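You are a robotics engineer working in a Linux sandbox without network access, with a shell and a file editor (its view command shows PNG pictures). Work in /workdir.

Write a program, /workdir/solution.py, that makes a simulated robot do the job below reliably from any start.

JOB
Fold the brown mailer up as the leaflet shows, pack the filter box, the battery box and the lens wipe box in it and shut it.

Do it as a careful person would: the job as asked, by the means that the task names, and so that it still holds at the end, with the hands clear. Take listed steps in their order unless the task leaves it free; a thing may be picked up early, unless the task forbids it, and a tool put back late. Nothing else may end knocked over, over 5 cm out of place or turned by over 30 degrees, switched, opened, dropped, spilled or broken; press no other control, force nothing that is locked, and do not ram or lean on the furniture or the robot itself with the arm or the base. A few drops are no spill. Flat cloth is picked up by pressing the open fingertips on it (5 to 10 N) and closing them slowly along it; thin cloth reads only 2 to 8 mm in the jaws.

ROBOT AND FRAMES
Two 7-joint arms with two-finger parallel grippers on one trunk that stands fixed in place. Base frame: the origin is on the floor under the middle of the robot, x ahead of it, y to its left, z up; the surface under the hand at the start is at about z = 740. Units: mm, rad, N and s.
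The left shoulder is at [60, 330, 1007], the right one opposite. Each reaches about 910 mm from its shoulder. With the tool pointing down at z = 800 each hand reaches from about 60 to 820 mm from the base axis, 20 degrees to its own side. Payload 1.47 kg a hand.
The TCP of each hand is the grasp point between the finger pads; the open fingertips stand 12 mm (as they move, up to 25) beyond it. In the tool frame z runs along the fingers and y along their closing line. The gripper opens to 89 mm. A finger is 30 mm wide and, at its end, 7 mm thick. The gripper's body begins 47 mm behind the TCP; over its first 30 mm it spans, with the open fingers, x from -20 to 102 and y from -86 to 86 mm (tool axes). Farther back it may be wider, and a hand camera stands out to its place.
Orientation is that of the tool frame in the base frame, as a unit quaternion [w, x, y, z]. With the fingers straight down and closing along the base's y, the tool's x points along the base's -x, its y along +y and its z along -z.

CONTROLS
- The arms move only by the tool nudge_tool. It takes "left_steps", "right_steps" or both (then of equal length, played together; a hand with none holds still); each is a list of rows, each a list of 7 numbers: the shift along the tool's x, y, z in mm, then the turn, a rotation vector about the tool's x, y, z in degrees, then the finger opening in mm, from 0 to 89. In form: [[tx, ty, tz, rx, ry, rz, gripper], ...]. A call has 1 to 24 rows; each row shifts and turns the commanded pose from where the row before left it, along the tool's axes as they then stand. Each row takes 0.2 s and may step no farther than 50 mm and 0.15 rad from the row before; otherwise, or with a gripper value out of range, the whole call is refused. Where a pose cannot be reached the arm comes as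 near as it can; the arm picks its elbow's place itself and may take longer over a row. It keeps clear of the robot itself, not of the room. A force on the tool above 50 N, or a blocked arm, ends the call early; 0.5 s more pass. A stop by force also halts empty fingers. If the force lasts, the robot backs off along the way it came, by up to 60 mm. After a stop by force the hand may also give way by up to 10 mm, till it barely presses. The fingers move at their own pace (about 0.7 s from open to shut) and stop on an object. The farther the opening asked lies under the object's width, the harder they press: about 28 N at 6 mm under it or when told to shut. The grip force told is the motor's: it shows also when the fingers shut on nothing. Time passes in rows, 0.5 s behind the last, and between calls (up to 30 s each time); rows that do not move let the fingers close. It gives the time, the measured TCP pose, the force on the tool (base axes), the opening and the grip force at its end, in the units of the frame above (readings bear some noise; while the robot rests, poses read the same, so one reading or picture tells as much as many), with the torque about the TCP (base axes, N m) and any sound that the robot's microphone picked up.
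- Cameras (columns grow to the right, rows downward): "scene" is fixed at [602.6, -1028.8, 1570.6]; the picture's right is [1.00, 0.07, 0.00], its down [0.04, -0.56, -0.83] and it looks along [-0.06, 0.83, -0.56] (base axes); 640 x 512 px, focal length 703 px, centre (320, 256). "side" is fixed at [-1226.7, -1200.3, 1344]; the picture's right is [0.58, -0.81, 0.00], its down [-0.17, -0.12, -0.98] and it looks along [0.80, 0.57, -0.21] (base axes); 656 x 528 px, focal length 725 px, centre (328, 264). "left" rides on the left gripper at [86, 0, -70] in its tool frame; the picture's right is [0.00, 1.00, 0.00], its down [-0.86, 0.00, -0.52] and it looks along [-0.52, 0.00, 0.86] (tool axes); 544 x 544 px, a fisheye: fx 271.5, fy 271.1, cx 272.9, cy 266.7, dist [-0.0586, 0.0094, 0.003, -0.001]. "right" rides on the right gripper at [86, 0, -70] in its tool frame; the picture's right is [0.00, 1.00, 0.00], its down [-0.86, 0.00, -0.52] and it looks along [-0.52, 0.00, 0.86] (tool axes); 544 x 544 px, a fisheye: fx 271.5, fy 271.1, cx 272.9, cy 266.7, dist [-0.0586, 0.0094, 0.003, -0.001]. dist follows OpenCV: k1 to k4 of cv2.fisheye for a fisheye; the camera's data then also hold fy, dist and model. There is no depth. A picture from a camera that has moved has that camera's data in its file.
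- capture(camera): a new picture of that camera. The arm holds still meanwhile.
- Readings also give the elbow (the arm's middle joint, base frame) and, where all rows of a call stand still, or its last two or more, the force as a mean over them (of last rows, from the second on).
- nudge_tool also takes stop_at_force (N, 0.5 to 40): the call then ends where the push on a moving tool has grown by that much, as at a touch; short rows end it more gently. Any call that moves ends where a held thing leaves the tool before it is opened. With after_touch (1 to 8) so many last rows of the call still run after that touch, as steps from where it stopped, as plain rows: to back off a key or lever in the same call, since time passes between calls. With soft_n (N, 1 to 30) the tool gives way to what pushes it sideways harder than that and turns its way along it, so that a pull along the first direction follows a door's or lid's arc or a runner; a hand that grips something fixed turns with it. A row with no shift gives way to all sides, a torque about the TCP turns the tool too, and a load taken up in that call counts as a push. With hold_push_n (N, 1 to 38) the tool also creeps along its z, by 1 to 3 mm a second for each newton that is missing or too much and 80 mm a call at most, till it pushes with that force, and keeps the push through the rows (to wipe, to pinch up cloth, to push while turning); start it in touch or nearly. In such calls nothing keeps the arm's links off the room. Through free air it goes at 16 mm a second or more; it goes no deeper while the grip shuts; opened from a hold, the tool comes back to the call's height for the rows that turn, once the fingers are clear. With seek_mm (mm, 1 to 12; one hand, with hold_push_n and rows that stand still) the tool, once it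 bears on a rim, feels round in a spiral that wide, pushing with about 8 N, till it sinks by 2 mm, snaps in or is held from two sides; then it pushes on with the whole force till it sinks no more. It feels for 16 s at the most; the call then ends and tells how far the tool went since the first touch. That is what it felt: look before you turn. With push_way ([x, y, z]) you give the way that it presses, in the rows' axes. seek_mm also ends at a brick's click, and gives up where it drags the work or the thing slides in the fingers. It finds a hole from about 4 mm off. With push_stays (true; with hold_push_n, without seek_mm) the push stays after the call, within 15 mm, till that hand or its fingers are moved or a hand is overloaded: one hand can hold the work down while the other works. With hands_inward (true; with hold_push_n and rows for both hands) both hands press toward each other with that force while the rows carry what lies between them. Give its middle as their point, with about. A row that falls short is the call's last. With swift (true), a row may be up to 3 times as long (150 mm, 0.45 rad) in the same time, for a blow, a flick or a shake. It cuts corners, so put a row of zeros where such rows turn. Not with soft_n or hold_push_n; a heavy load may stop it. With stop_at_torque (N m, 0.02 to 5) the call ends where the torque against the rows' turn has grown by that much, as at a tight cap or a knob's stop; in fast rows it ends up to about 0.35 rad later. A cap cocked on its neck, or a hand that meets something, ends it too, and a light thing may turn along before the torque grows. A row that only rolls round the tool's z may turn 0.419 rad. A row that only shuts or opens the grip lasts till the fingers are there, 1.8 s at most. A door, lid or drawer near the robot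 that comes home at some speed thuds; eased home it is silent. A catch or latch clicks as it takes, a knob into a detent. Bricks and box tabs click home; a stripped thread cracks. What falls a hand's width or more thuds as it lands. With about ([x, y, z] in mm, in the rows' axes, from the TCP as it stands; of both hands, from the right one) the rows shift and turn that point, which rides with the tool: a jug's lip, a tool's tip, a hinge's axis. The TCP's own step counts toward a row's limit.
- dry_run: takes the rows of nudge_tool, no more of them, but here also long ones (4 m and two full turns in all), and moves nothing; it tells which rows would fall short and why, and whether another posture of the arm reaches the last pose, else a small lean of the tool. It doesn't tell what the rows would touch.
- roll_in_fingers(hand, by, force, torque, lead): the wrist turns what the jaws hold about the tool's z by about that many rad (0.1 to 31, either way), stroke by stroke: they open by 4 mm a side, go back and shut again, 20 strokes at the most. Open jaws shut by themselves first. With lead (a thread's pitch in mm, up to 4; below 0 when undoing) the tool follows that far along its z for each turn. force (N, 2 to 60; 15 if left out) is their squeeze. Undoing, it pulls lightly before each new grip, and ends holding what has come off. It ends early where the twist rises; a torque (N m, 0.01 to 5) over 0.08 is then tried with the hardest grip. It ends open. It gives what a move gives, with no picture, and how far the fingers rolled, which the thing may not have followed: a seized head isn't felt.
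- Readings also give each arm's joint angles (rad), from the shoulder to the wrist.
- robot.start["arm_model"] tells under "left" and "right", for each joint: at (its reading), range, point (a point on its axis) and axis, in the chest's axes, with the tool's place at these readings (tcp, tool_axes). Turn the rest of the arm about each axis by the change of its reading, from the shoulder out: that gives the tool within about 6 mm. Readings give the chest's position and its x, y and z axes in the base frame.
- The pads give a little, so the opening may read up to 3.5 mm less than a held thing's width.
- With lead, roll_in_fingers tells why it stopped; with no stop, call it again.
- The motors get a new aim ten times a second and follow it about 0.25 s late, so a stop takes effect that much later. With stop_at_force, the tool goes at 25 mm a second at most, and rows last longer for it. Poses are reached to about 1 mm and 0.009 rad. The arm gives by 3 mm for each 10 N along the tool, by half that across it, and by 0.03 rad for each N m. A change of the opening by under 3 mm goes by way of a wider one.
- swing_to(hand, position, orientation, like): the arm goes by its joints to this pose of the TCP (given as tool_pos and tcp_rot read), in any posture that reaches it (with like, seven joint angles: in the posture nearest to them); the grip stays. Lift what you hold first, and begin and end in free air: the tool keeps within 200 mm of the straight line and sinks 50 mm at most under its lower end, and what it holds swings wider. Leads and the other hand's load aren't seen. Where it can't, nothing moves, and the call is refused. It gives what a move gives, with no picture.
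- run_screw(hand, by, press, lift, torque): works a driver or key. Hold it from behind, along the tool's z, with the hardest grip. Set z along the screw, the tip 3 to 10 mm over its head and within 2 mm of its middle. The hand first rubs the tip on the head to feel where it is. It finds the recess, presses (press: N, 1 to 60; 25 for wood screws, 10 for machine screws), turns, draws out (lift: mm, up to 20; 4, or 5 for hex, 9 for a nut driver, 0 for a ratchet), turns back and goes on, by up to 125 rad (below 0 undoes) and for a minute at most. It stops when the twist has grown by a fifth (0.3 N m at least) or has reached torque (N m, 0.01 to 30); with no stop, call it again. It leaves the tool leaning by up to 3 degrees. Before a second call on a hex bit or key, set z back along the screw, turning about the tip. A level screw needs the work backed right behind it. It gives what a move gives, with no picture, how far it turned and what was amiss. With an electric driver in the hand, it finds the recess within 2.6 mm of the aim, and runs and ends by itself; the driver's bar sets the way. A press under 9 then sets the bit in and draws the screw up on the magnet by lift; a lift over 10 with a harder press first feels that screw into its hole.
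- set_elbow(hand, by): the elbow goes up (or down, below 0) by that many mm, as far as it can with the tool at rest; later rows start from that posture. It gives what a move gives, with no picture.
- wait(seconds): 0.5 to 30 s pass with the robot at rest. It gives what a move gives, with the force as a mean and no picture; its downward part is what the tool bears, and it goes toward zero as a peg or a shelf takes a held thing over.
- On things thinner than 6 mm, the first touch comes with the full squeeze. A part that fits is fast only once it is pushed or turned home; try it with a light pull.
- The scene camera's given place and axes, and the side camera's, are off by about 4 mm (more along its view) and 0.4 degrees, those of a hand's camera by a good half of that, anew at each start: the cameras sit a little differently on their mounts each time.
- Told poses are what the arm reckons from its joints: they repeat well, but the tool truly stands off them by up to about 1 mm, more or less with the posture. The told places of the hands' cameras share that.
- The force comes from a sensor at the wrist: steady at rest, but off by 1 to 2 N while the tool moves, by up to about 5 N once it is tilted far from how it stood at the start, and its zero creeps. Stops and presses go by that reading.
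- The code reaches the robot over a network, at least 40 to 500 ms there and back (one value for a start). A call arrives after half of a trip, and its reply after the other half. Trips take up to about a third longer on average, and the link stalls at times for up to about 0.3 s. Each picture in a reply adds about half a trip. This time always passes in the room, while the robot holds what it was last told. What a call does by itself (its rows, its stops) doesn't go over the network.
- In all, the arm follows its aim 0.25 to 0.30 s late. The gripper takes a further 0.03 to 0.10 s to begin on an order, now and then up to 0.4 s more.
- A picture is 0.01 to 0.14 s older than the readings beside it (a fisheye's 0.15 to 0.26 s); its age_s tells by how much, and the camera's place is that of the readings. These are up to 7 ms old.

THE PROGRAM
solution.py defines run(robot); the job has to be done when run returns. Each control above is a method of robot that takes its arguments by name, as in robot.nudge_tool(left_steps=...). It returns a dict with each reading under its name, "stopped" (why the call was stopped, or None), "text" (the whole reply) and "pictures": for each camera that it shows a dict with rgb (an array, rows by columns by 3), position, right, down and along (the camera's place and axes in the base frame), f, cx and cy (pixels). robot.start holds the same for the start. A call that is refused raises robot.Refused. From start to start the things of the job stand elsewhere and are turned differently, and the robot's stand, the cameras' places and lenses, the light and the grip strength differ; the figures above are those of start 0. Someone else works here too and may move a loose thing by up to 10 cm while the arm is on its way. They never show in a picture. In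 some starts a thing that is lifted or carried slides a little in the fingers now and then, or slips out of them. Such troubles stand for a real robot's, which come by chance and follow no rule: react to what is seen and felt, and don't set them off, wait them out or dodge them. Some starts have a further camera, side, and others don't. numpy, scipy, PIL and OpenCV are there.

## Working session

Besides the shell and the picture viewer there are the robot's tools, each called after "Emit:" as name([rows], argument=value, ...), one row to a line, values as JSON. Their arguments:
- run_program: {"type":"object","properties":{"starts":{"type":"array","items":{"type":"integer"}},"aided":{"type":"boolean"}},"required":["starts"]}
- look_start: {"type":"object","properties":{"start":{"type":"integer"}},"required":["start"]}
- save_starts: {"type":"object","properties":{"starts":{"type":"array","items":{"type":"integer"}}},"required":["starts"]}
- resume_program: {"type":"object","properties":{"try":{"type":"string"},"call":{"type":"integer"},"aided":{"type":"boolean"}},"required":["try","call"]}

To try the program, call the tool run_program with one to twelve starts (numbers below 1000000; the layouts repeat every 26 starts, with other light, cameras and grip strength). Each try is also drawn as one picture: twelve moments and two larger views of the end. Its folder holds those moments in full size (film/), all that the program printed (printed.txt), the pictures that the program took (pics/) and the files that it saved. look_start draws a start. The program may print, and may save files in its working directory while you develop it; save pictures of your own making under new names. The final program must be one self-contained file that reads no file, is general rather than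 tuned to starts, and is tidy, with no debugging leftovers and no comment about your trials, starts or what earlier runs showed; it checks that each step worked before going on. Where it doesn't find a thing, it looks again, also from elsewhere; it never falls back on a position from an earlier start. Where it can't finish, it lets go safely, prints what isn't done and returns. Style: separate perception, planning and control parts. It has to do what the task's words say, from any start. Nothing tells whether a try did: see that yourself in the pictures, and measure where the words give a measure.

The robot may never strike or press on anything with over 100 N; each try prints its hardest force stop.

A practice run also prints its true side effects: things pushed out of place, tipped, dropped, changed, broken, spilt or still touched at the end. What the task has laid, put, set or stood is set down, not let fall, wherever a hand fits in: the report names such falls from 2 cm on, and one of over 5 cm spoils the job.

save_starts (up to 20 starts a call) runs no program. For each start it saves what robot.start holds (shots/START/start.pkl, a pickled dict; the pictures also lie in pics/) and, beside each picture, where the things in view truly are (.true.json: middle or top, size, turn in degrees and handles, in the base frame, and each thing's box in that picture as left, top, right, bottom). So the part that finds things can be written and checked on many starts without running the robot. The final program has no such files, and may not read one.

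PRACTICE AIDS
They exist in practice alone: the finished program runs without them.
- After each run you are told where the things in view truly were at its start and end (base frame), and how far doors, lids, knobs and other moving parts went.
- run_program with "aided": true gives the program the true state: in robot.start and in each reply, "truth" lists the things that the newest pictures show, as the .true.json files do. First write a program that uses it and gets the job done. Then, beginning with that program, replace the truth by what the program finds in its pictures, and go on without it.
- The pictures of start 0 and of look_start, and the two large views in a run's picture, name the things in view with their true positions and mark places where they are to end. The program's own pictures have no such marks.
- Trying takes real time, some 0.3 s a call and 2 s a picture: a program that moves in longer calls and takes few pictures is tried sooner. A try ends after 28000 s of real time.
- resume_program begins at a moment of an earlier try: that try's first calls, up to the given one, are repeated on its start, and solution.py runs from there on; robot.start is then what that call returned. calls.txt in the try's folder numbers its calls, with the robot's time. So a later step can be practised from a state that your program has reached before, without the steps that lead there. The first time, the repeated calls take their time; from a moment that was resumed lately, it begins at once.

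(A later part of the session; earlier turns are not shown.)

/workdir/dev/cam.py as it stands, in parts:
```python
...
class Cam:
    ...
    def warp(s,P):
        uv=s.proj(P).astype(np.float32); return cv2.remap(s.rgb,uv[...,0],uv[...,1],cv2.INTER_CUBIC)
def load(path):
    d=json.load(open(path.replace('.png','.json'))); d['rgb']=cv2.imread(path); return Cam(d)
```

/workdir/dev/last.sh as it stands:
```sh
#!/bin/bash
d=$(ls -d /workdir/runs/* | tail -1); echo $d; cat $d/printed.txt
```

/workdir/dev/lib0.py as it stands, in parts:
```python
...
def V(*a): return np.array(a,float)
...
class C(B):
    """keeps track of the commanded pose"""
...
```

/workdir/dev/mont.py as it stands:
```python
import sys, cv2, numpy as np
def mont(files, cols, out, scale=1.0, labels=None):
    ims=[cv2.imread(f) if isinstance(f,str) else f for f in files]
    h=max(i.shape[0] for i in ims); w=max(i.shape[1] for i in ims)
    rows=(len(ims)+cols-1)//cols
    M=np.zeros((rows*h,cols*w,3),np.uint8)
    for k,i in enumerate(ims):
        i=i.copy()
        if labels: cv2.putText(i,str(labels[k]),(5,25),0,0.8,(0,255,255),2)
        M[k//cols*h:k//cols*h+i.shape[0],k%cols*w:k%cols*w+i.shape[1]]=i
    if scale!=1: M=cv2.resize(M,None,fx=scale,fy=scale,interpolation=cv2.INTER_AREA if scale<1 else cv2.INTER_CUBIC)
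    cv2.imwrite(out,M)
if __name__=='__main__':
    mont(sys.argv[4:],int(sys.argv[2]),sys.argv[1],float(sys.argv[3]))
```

```bash
cd /workdir; pip list 2>/dev/null | head -30; which gcc g++ cc
python3 - <<'E'
import sys,pickle,json,glob; sys.path.insert(0,'dev')
from cam import *
from mont import mont
ims=[]
for s in range(26):
    d=pickle.load(open(f'shots/{s}/start.pkl','rb'))
    c=Cam(d['pictures']['scene'])
    S=4
    Y,X=np.meshgrid(np.arange(900,-900,-S),np.arange(1250,100,-S))
    im=c.warp(np.stack([X,Y,X*0+740.],-1))[...,::-1].copy()
    for y in range(-800,900,200): cv2.line(im,((900-y)//S,0),((900-y)//S,999),(255,0,0) if y else (0,0,255),1)
    for x in range(200,1250,200): cv2.line(im,(0,(1250-x)//S),(999,(1250-x)//S),(255,0,0),1)
    ims.append(im)
    for f in glob.glob(f'shots/{s}/pics/*.true.json'):
        for t in json.load(open(f))['things']:
            if t['name']=='leaflet': print(s,t['centre'],t['size'],t['yaw'],t['tilt']); break
mont(ims[:24],4,'dev/a.png',1,list(range(26)))
E
```

```text
which: no gcc in (/usr/local/sbin:/usr/local/bin:/usr/sbin:/usr/bin:/sbin:/bin)
which: no g++ in (/usr/local/sbin:/usr/local/bin:/usr/sbin:/usr/bin:/sbin:/bin)
which: no cc in (/usr/local/sbin:/usr/local/bin:/usr/sbin:/usr/bin:/sbin:/bin)
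```

View /workdir/dev/a.png

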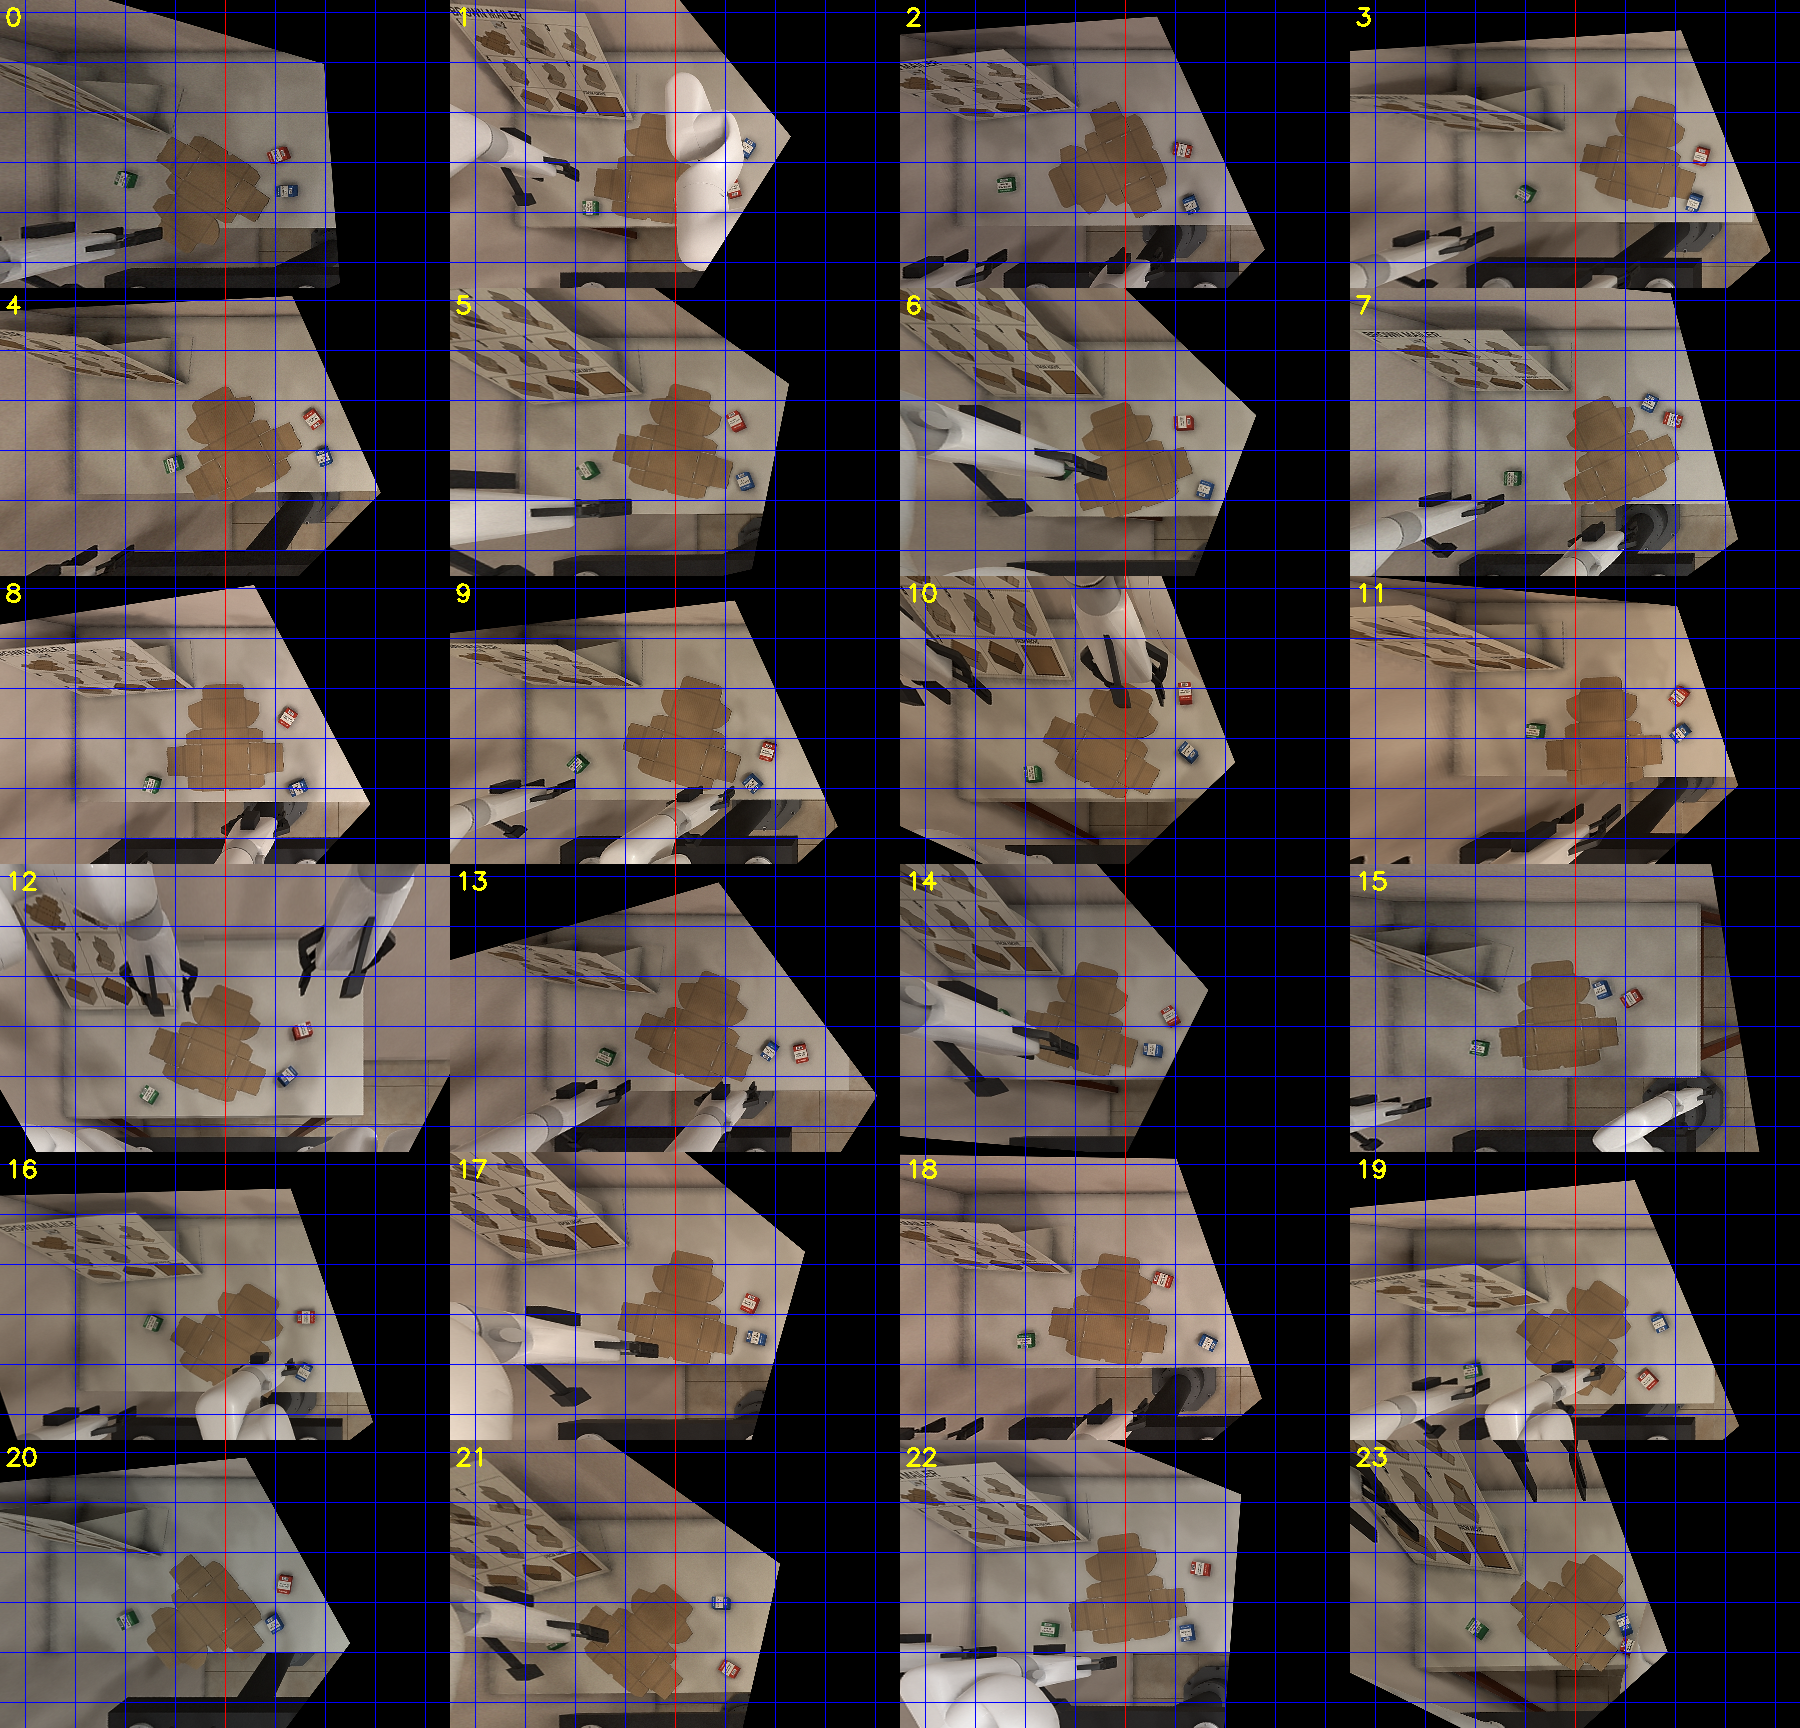

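```bash
cd /workdir
mkdir -p src; cat > src/a_geom.py <<'E'
"""Folds the brown mailer, packs the three small boxes in it and shuts it.

Parts: geometry and models, perception, planning, control, and the job itself.
Lengths are in mm, forces in N, angles in degrees (joint angles in rad).
"""
import math

import cv2
import numpy as np
from scipy.optimize import least_squares
from scipy.spatial.transform import Rotation

# ---------------------------------------------------------------------------
# Geometry
# ---------------------------------------------------------------------------

HANDS = ("left", "right")
SIDE = {"left": -1.0, "right": 1.0}
OTHER = {"left": "right", "right": "left"}
X, Y, Z = np.eye(3)


class Trouble(Exception):
    """A step did not work and could not be put right."""


def vec(*values):
    return np.array(values, float)


def unit(v):
    return v / np.linalg.norm(v)


def sin(angle):
    return math.sin(math.radians(angle))


def cos(angle):
    return math.cos(math.radians(angle))


def wrap(angle, period=360.0):
    return (angle + period / 2) % period - period / 2


def ramp(t, ts, values):
    return float(np.interp(t, ts, values))


def spin(axis, angle):
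    """Rotation matrix about a unit axis."""
    x, y, z = axis
    k = np.array([[0, -z, y], [z, 0, -x], [-y, x, 0]])
    return np.eye(3) + sin(angle) * k + (1 - cos(angle)) * k @ k


def pose(position=(0, 0, 0), rotation=None):
    m = np.eye(4)
    m[:3, 3] = position
    if rotation is not None:
        m[:3, :3] = rotation
    return m


def about(point, axis, angle):
    """The motion that turns space about a line."""
    r = spin(axis, angle)
    return pose(np.asarray(point) - r @ point, r)


def inverse(m):
    return pose(-m[:3, :3].T @ m[:3, 3], m[:3, :3].T)


def carry(m, points):
    return np.asarray(points, float) @ m[:3, :3].T + m[:3, 3]


def rotvec(r):
    return Rotation.from_matrix(r).as_rotvec()


def blend(a, b, t):
    turn = Rotation.from_rotvec(t * rotvec(a[:3, :3].T @ b[:3, :3])).as_matrix()
    return pose(a[:3, 3] + t * (b[:3, 3] - a[:3, 3]), a[:3, :3] @ turn)


def apart(a, b):
    """Distance and angle between two poses."""
    return (float(np.linalg.norm(a[:3, 3] - b[:3, 3])),
            math.degrees(np.linalg.norm(rotvec(a[:3, :3].T @ b[:3, :3]))))


def flat_pose(x, y, yaw, z):
    return pose((x, y, z), spin(Z, yaw))


def yaw_of(m):
    return math.degrees(math.atan2(m[1, 0], m[0, 0]))

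E
cat > src/b_model.py <<'E'

# ---------------------------------------------------------------------------
# Models: the mailer, the gripper, the arm
# ---------------------------------------------------------------------------
# The mailer's frame lies on the table under the middle of its floor: x toward its
# right side wall, y toward its lid.

CARD = 3.0
MID = CARD / 2
FLOOR_X, FLOOR_Y, WALL = 98.3, 61.5, 63.0
EAR_X, EAR_END = 95.0, 151.5
ROLL_X, INNER_X, INNER_END = 161.5, 168.3, 229.5
LID_Y, TUCK_Y, TUCK_END = 124.4, 244.2, 301.0
WING_X, WING_END = 87.0, 141.0


def mirrored(points):
    return [(-x, y) for x, y in reversed(points)]


def build_panels():
    """name: (parent, point on the crease, its axis, outline when flat)."""
    notch = [(11 * cos(a), -LID_Y + 11 * sin(a)) for a in (180, 135, 90, 45, 0)]
    tuck = [(83, TUCK_Y), (83, 283), (80.5, 292), (74, 298.5), (65, TUCK_END)]
    panels = {
        "floor": (None, None, None, [(-FLOOR_X, -FLOOR_Y), (FLOOR_X, -FLOOR_Y),
                                     (FLOOR_X, FLOOR_Y), (-FLOOR_X, FLOOR_Y)]),
        "front": ("floor", (0, -FLOOR_Y), -X, [(-EAR_X, -FLOOR_Y), (-EAR_X, -LID_Y), *notch,
                                               (EAR_X, -LID_Y), (EAR_X, -FLOOR_Y)]),
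        "back": ("floor", (0, FLOOR_Y), X, [(-EAR_X, FLOOR_Y), (EAR_X, FLOOR_Y),
                                            (EAR_X, LID_Y), (-EAR_X, LID_Y)]),
        "lid": ("back", (0, LID_Y), X, [(-WING_X, LID_Y), (WING_X, LID_Y),
                                        (WING_X, TUCK_Y), (-WING_X, TUCK_Y)]),
        "tuck": ("lid", (0, TUCK_Y), X, tuck + mirrored(tuck)),
    }
    ear = [(EAR_X, 63.5), (148, 64), (EAR_END, 68), (EAR_END, 107), (127, 120), (EAR_X, 123)]
    wing = [(WING_X, 126), (100, 129), (112, 138), (124, 152), (WING_END, 180),
            (WING_END, 219), (WING_X, 237)]
    right = {
        "back ear": ("back", EAR_X, ear),
        "front ear": ("front", EAR_X, [(x, -y) for x, y in reversed(ear)]),
        "wing": ("lid", WING_X, wing),
        "outer": ("floor", FLOOR_X, [(FLOOR_X, -62.5), (ROLL_X, -62.5), (ROLL_X, 62.5), (FLOOR_X, 62.5)]),
        "top": ("{} outer", ROLL_X, [(ROLL_X, -58.5), (INNER_X, -58.5), (INNER_X, 58.5), (ROLL_X, 58.5)]),
        "inner": ("{} top", INNER_X, [(INNER_X, -58.5), (INNER_END, -55.3), (INNER_END, 55.3), (INNER_X, 58.5)]),
    }
    for hand, s in SIDE.items():
        for name, (parent, x, outline) in right.items():
            panels[f"{hand} {name}"] = (parent.format(hand), (s * x, 0), -s * Y,
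                                        outline if s > 0 else mirrored(outline))
    return panels


PANELS = build_panels()


def panel_pose(name, folds):
    """The motion that takes a panel from flat to where these crease angles put it."""
    parent, point, axis, _ = PANELS[name]
    if parent is None:
        return np.eye(4)
    return panel_pose(parent, folds) @ about(vec(*point, MID), axis, folds.get(name, 0.0))


def tip_reach(opening):
    """How far the fingertips stand beyond the TCP."""
    return math.sqrt(55.0 ** 2 - (opening / 2 - 9.0) ** 2) - 30.0


class Arm:
    """Kinematics of one arm, in the base frame."""

    def __init__(self, start, hand):
        model = start["arm_model"][hand]
        chest = pose(start["chest position"], np.array(start["chest axes"], float).T)
        self.zero = np.array(model["at"])
        self.low, self.high = np.array(model["range"]).T
        self.points = carry(chest, model["point"])
        self.axes = np.array([unit(chest[:3, :3] @ a) for a in model["axis"]])
        turn = Rotation.from_matrix(np.array(model["tool_axes"]).T).as_matrix()
        self.tool = chest @ pose(model["tcp"], turn)

    def forward(self, joints):
        """The tool's pose, the joints' places and their axes."""
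        m, points, axes = np.eye(4), [], []
        for point, axis, turn in zip(self.points, self.axes, np.degrees(joints - self.zero)):
            points.append(m[:3, :3] @ point + m[:3, 3])
            axes.append(m[:3, :3] @ axis)
            m = m @ about(point, axis, turn)
        return m @ self.tool, np.array(points), np.array(axes)

    def solve(self, goal, joints, rounds=40):
        """The nearest joint angles that reach a pose, and by how much they miss it."""
        joints = np.array(joints, float)
        for _ in range(rounds):
            tool, points, axes = self.forward(joints)
            miss = np.r_[goal[:3, 3] - tool[:3, 3], 200 * rotvec(goal[:3, :3] @ tool[:3, :3].T)]
            if np.linalg.norm(miss) < 0.3:
                break
            jac = np.vstack([np.cross(axes, tool[:3, 3] - points).T, 200 * axes.T])
            step = jac.T @ np.linalg.solve(jac @ jac.T + 25 * np.eye(6), miss)
            joints = np.clip(joints + step * min(1.0, 0.4 / np.abs(step).max()), self.low, self.high)
        return joints, float(np.linalg.norm(miss))

E
cat > dev/view.py <<'E'
"""offline clearance model and drawing"""
import sys,pickle; sys.path.insert(0,'/workdir/dev')
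exec(open('/workdir/src/a_geom.py').read()+open('/workdir/src/b_model.py').read())
np.set_printoptions(suppress=True,precision=1,linewidth=170)
from scipy.spatial import ConvexHull, cKDTree
def boxp(x0,x1,y0,y1,z0,z1): return np.array([[x,y,z] for x in(x0,x1) for y in(y0,y1) for z in(z0,z1)],float)
def grip_parts(w):
    t=tip_reach(w); P={}
    for s in(-1,1):
        h=w/2
        P['fin%d'%s]=np.vstack([boxp(-15,15,h,h+7,t-1,t),boxp(-16,16,h,h+10,t-38,t-37)])*[1,s,1]
        P['kn%d'%s]=np.vstack([boxp(-16,16,h+2,h+18,t-40,t-38),boxp(-14,14,h+10,h+33,t-67,t-56)])*[1,s,1]
        P['lk%d'%s]=np.vstack([boxp(-8,8,h+20,h+33+8*w/89,t-67,t-60),boxp(-8,8,30,45+20*w/89,-95,-85)])*[1,s,1]
    P['body']=np.vstack([boxp(-20,28,-42,42,-48,-47),boxp(-30,34,-50,50,-90,-89),boxp(-37,37,-38,38,-150,-149)])
    P['cam']=np.array([[x,y,z] for x,z in((76,-76),(102,-61),(114,-85),(88,-100)) for y in(-16,16)],float)
    P['arm']=np.array([[x,y,z] for x,z in((38,-115),(38,-126),(86,-98),(82,-88)) for y in(-8,8)],float)
    P['box']=boxp(-58,-30,-17,17,-120,-77)
    P['wrist']=np.array([[42*cos(a),42*sin(a),z] for a in range(0,360,45) for z in(-150,-290)])
    return P
_c={}
def hull_pts(V,d=4):
    H=ConvexHull(V); out=[]
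    for s in H.simplices:
        a,b,c=V[s]; n=int(max(np.linalg.norm(a-b),np.linalg.norm(a-c),np.linalg.norm(b-c))/d)+1
        i,j=np.meshgrid(np.arange(n+1),np.arange(n+1)); m=i+j<=n
        out.append(a+(b-a)*(i[m]/n)[:,None]+(c-a)*(j[m]/n)[:,None])
    o=np.vstack(out); return o[np.unique((o/d*1.3).round(),axis=0,return_index=True)[1]]
def grip_cloud(w):
    k=round(w/2)
    if k not in _c:
        P=grip_parts(2*k); L=[(n,hull_pts(v,2.5 if n[:3]=='fin' else 5)) for n,v in P.items()]
        _c[k]=(np.vstack([p for n,p in L]),np.array([n for n,p in L for _ in p]))
    return _c[k]
_p={}
def panel_pts(n):
    if n not in _p:
        o=np.array(PANELS[n][3],np.float32); lo,hi=o.min(0),o.max(0)
        G=[(x,y,MID) for x in np.linspace(lo[0],hi[0],int((hi[0]-lo[0])/3)+2) for y in np.linspace(lo[1],hi[1],int((hi[1]-lo[1])/3)+2) if cv2.pointPolygonTest(o,(float(x),float(y)),True)>-0.5]
        _p[n]=np.array(G)
    return _p[n]
def clear(tools,folds,lim=8):
    """tools: [(T,w)] in mailer frame -> {pair: distance} under lim"""
    res={}; C=[]
    for i,(T,w) in enumerate(tools):
        p,l=grip_cloud(w); q=carry(T,p); C.append((q,l)); tr=cKDTree(q)
        for part in set(l):
            z=q[l==part,2].min()
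            if z<lim and part[:3]!='fin': res[f'{i}{part}-table']=z
        for n in PANELS:
            d,j=tr.query(carry(panel_pose(n,folds),panel_pts(n)),distance_upper_bound=lim+1.5)
            m=np.isfinite(d)
            for dd,jj in zip(d[m],j[m]):
                k=f'{i}{l[jj]}-{n}'; res[k]=min(res.get(k,99),dd-1.5)
    if len(C)==2:
        d,j=cKDTree(C[0][0]).query(C[1][0]); k=d.argmin()
        if d[k]<40: res[f'HH {C[0][1][j[k]]}-{C[1][1][k]}']=d[k]
    return res
def draw(tools,folds,views=((0,0),(90,0),(0,89.9),(35,30)),S=0.9,size=420,ctr=(0,30,110)):
    F=[]
    for n in PANELS:
        o=np.array(PANELS[n][3],float); F.append((carry(panel_pose(n,folds),np.c_[o,np.full(len(o),MID)]),(90,140,190),1))
    for i,(T,w) in enumerate(tools):
        for n,v in grip_parts(w).items():
            q=carry(T,v)
            for s in ConvexHull(v).simplices: F.append((q[s],((200,120,120),(120,190,120))[i] if n in('body','wrist') else (90,90,90),0))
    ims=[]
    for az,el in views:
        R=spin(X,el)@spin(Z,-az); im=np.full((size,size,3),255,np.uint8)
        G=[((q-ctr)@R.T,c,e) for q,c,e in F]
        if el==0: cv2.line(im,(0,int(size/2+ctr[2]*S)),(size,int(size/2+ctr[2]*S)),(0,0,0))
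        for q,c,e in sorted(G,key=lambda g:-g[0][:,1].mean()):
            n=np.cross(q[1]-q[0],q[2]-q[0]); sh=0.65+0.35*abs(n@unit(vec(.3,-.8,.5)))/(np.linalg.norm(n)+1e-9)
            uv=(np.c_[q[:,0],-q[:,2]]*S+size/2).astype(np.int32); cv2.fillPoly(im,[uv],tuple(x*sh for x in c))
        for q,c,e in G:
            if e: cv2.polylines(im,[(np.c_[q[:,0],-q[:,2]]*S+size/2).astype(np.int32)],True,(0,0,160),1)
        ims.append(im)
    return np.hstack(ims)
def start(s): return pickle.load(open(f'/workdir/shots/{s}/start.pkl','rb'))
E
python3 - <<'E'
exec(open('dev/view.py').read())
d=start(8); A=Arm(d,'left')
T,P,_=A.forward(np.array([0.51, 0.061, -0.276, 2.121, -0.321, 0.384, -2.642])); print(T,P)
q0=np.array(d['left_joint angles']); T0=A.forward(q0)[0]
T1=pose((639.8,199.3,1000.3),Rotation.from_quat([0.001,0.954,0,0.3]).as_matrix())
q=q0
for t in np.linspace(0,1,20): q,e=A.solve(blend(T0,T1,t),q)
print(q.round(3).tolist())
E
```

```text
[[  -0.8    0.     0.6  639.4]
 [   0.     1.    -0.   199.1]
 [  -0.6    0.    -0.8 1000. ]
 [   0.     0.     0.     1. ]] [[  59.9  330.  1007. ]
 [  59.9  330.  1007. ]
 [  75.4  321.4 1299.4]
 [ 126.5  309.2 1296.4]
 [ 443.4  235.9 1164.1]
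 [ 443.4  235.9 1164.1]
 [ 553.5  199.3 1122.7]]
[0.527, 0.062, -0.293, 2.119, -0.317, 0.385, -2.646]
```

```bash
cd /workdir; ls; ls src dev runs; cat src/a_geom.py src/b_model.py
```

```text
dev
pics
runs
shots
solution.py
src
start0
dev:
a.png
b.png
cam.py
e1.py
last.sh
lib0.py
m.png
mont.py
view.py

runs:
003_start8
004_start8
005_start8
006_start8
007_start8
008_start8
009_start8
010_start8
011_start8
012_start8

src:
a_geom.py
b_model.py
"""Folds the brown mailer, packs the three small boxes in it and shuts it.

Parts: geometry and models, perception, planning, control, and the job itself.
Lengths are in mm, forces in N, angles in degrees (joint angles in rad).
"""
import math

import cv2
import numpy as np
from scipy.optimize import least_squares
from scipy.spatial.transform import Rotation

# ---------------------------------------------------------------------------
# Geometry
# ---------------------------------------------------------------------------

HANDS = ("left", "right")
SIDE = {"left": -1.0, "right": 1.0}
OTHER = {"left": "right", "right": "left"}
X, Y, Z = np.eye(3)


class Trouble(Exception):
    """A step did not work and could not be put right."""


def vec(*values):
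    return np.array(values, float)


def unit(v):
    return v / np.linalg.norm(v)


def sin(angle):
    return math.sin(math.radians(angle))


def cos(angle):
    return math.cos(math.radians(angle))


def wrap(angle, period=360.0):
    return (angle + period / 2) % period - period / 2


def ramp(t, ts, values):
    return float(np.interp(t, ts, values))


def spin(axis, angle):
    """Rotation matrix about a unit axis."""
    x, y, z = axis
    k = np.array([[0, -z, y], [z, 0, -x], [-y, x, 0]])
    return np.eye(3) + sin(angle) * k + (1 - cos(angle)) * k @ k


def pose(position=(0, 0, 0), rotation=None):
    m = np.eye(4)
    m[:3, 3] = position
    if rotation is not None:
        m[:3, :3] = rotation
    return m


def about(point, axis, angle):
    """The motion that turns space about a line."""
    r = spin(axis, angle)
    return pose(np.asarray(point) - r @ point, r)


def inverse(m):
    return pose(-m[:3, :3].T @ m[:3, 3], m[:3, :3].T)


def carry(m, points):
    return np.asarray(points, float) @ m[:3, :3].T + m[:3, 3]


def rotvec(r):
    return Rotation.from_matrix(r).as_rotvec()


def blend(a, b, t):
    turn = Rotation.from_rotvec(t * rotvec(a[:3, :3].T @ b[:3, :3])).as_matrix()
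    return pose(a[:3, 3] + t * (b[:3, 3] - a[:3, 3]), a[:3, :3] @ turn)


def apart(a, b):
    """Distance and angle between two poses."""
    return (float(np.linalg.norm(a[:3, 3] - b[:3, 3])),
            math.degrees(np.linalg.norm(rotvec(a[:3, :3].T @ b[:3, :3]))))


def flat_pose(x, y, yaw, z):
    return pose((x, y, z), spin(Z, yaw))


def yaw_of(m):
    return math.degrees(math.atan2(m[1, 0], m[0, 0]))


# ---------------------------------------------------------------------------
# Models: the mailer, the gripper, the arm
# ---------------------------------------------------------------------------
# The mailer's frame lies on the table under the middle of its floor: x toward its
# right side wall, y toward its lid.

CARD = 3.0
MID = CARD / 2
FLOOR_X, FLOOR_Y, WALL = 98.3, 61.5, 63.0
EAR_X, EAR_END = 95.0, 151.5
ROLL_X, INNER_X, INNER_END = 161.5, 168.3, 229.5
LID_Y, TUCK_Y, TUCK_END = 124.4, 244.2, 301.0
WING_X, WING_END = 87.0, 141.0


def mirrored(points):
    return [(-x, y) for x, y in reversed(points)]


def build_panels():
    """name: (parent, point on the crease, its axis, outline when flat)."""
    notch = [(11 * cos(a), -LID_Y + 11 * sin(a)) for a in (180, 135, 90, 45, 0)]
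    tuck = [(83, TUCK_Y), (83, 283), (80.5, 292), (74, 298.5), (65, TUCK_END)]
    panels = {
        "floor": (None, None, None, [(-FLOOR_X, -FLOOR_Y), (FLOOR_X, -FLOOR_Y),
                                     (FLOOR_X, FLOOR_Y), (-FLOOR_X, FLOOR_Y)]),
        "front": ("floor", (0, -FLOOR_Y), -X, [(-EAR_X, -FLOOR_Y), (-EAR_X, -LID_Y), *notch,
                                               (EAR_X, -LID_Y), (EAR_X, -FLOOR_Y)]),
        "back": ("floor", (0, FLOOR_Y), X, [(-EAR_X, FLOOR_Y), (EAR_X, FLOOR_Y),
                                            (EAR_X, LID_Y), (-EAR_X, LID_Y)]),
        "lid": ("back", (0, LID_Y), X, [(-WING_X, LID_Y), (WING_X, LID_Y),
                                        (WING_X, TUCK_Y), (-WING_X, TUCK_Y)]),
        "tuck": ("lid", (0, TUCK_Y), X, tuck + mirrored(tuck)),
    }
    ear = [(EAR_X, 63.5), (148, 64), (EAR_END, 68), (EAR_END, 107), (127, 120), (EAR_X, 123)]
    wing = [(WING_X, 126), (100, 129), (112, 138), (124, 152), (WING_END, 180),
            (WING_END, 219), (WING_X, 237)]
    right = {
        "back ear": ("back", EAR_X, ear),
        "front ear": ("front", EAR_X, [(x, -y) for x, y in reversed(ear)]),
        "wing": ("lid", WING_X, wing),
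        "outer": ("floor", FLOOR_X, [(FLOOR_X, -62.5), (ROLL_X, -62.5), (ROLL_X, 62.5), (FLOOR_X, 62.5)]),
        "top": ("{} outer", ROLL_X, [(ROLL_X, -58.5), (INNER_X, -58.5), (INNER_X, 58.5), (ROLL_X, 58.5)]),
        "inner": ("{} top", INNER_X, [(INNER_X, -58.5), (INNER_END, -55.3), (INNER_END, 55.3), (INNER_X, 58.5)]),
    }
    for hand, s in SIDE.items():
        for name, (parent, x, outline) in right.items():
            panels[f"{hand} {name}"] = (parent.format(hand), (s * x, 0), -s * Y,
                                        outline if s > 0 else mirrored(outline))
    return panels


PANELS = build_panels()


def panel_pose(name, folds):
    """The motion that takes a panel from flat to where these crease angles put it."""
    parent, point, axis, _ = PANELS[name]
    if parent is None:
        return np.eye(4)
    return panel_pose(parent, folds) @ about(vec(*point, MID), axis, folds.get(name, 0.0))


def tip_reach(opening):
    """How far the fingertips stand beyond the TCP."""
    return math.sqrt(55.0 ** 2 - (opening / 2 - 9.0) ** 2) - 30.0


class Arm:
    """Kinematics of one arm, in the base frame."""

    def __init__(self, start, hand):
        model = start["arm_model"][hand]
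        chest = pose(start["chest position"], np.array(start["chest axes"], float).T)
        self.zero = np.array(model["at"])
        self.low, self.high = np.array(model["range"]).T
        self.points = carry(chest, model["point"])
        self.axes = np.array([unit(chest[:3, :3] @ a) for a in model["axis"]])
        turn = Rotation.from_matrix(np.array(model["tool_axes"]).T).as_matrix()
        self.tool = chest @ pose(model["tcp"], turn)

    def forward(self, joints):
        """The tool's pose, the joints' places and their axes."""
        m, points, axes = np.eye(4), [], []
        for point, axis, turn in zip(self.points, self.axes, np.degrees(joints - self.zero)):
            points.append(m[:3, :3] @ point + m[:3, 3])
            axes.append(m[:3, :3] @ axis)
            m = m @ about(point, axis, turn)
        return m @ self.tool, np.array(points), np.array(axes)

    def solve(self, goal, joints, rounds=40):
        """The nearest joint angles that reach a pose, and by how much they miss it."""
        joints = np.array(joints, float)
        for _ in range(rounds):
            tool, points, axes = self.forward(joints)
            miss = np.r_[goal[:3, 3] - tool[:3, 3], 200 * rotvec(goal[:3, :3] @ tool[:3, :3].T)]
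            if np.linalg.norm(miss) < 0.3:
                break
            jac = np.vstack([np.cross(axes, tool[:3, 3] - points).T, 200 * axes.T])
            step = jac.T @ np.linalg.solve(jac @ jac.T + 25 * np.eye(6), miss)
            joints = np.clip(joints + step * min(1.0, 0.4 / np.abs(step).max()), self.low, self.high)
        return joints, float(np.linalg.norm(miss))
```

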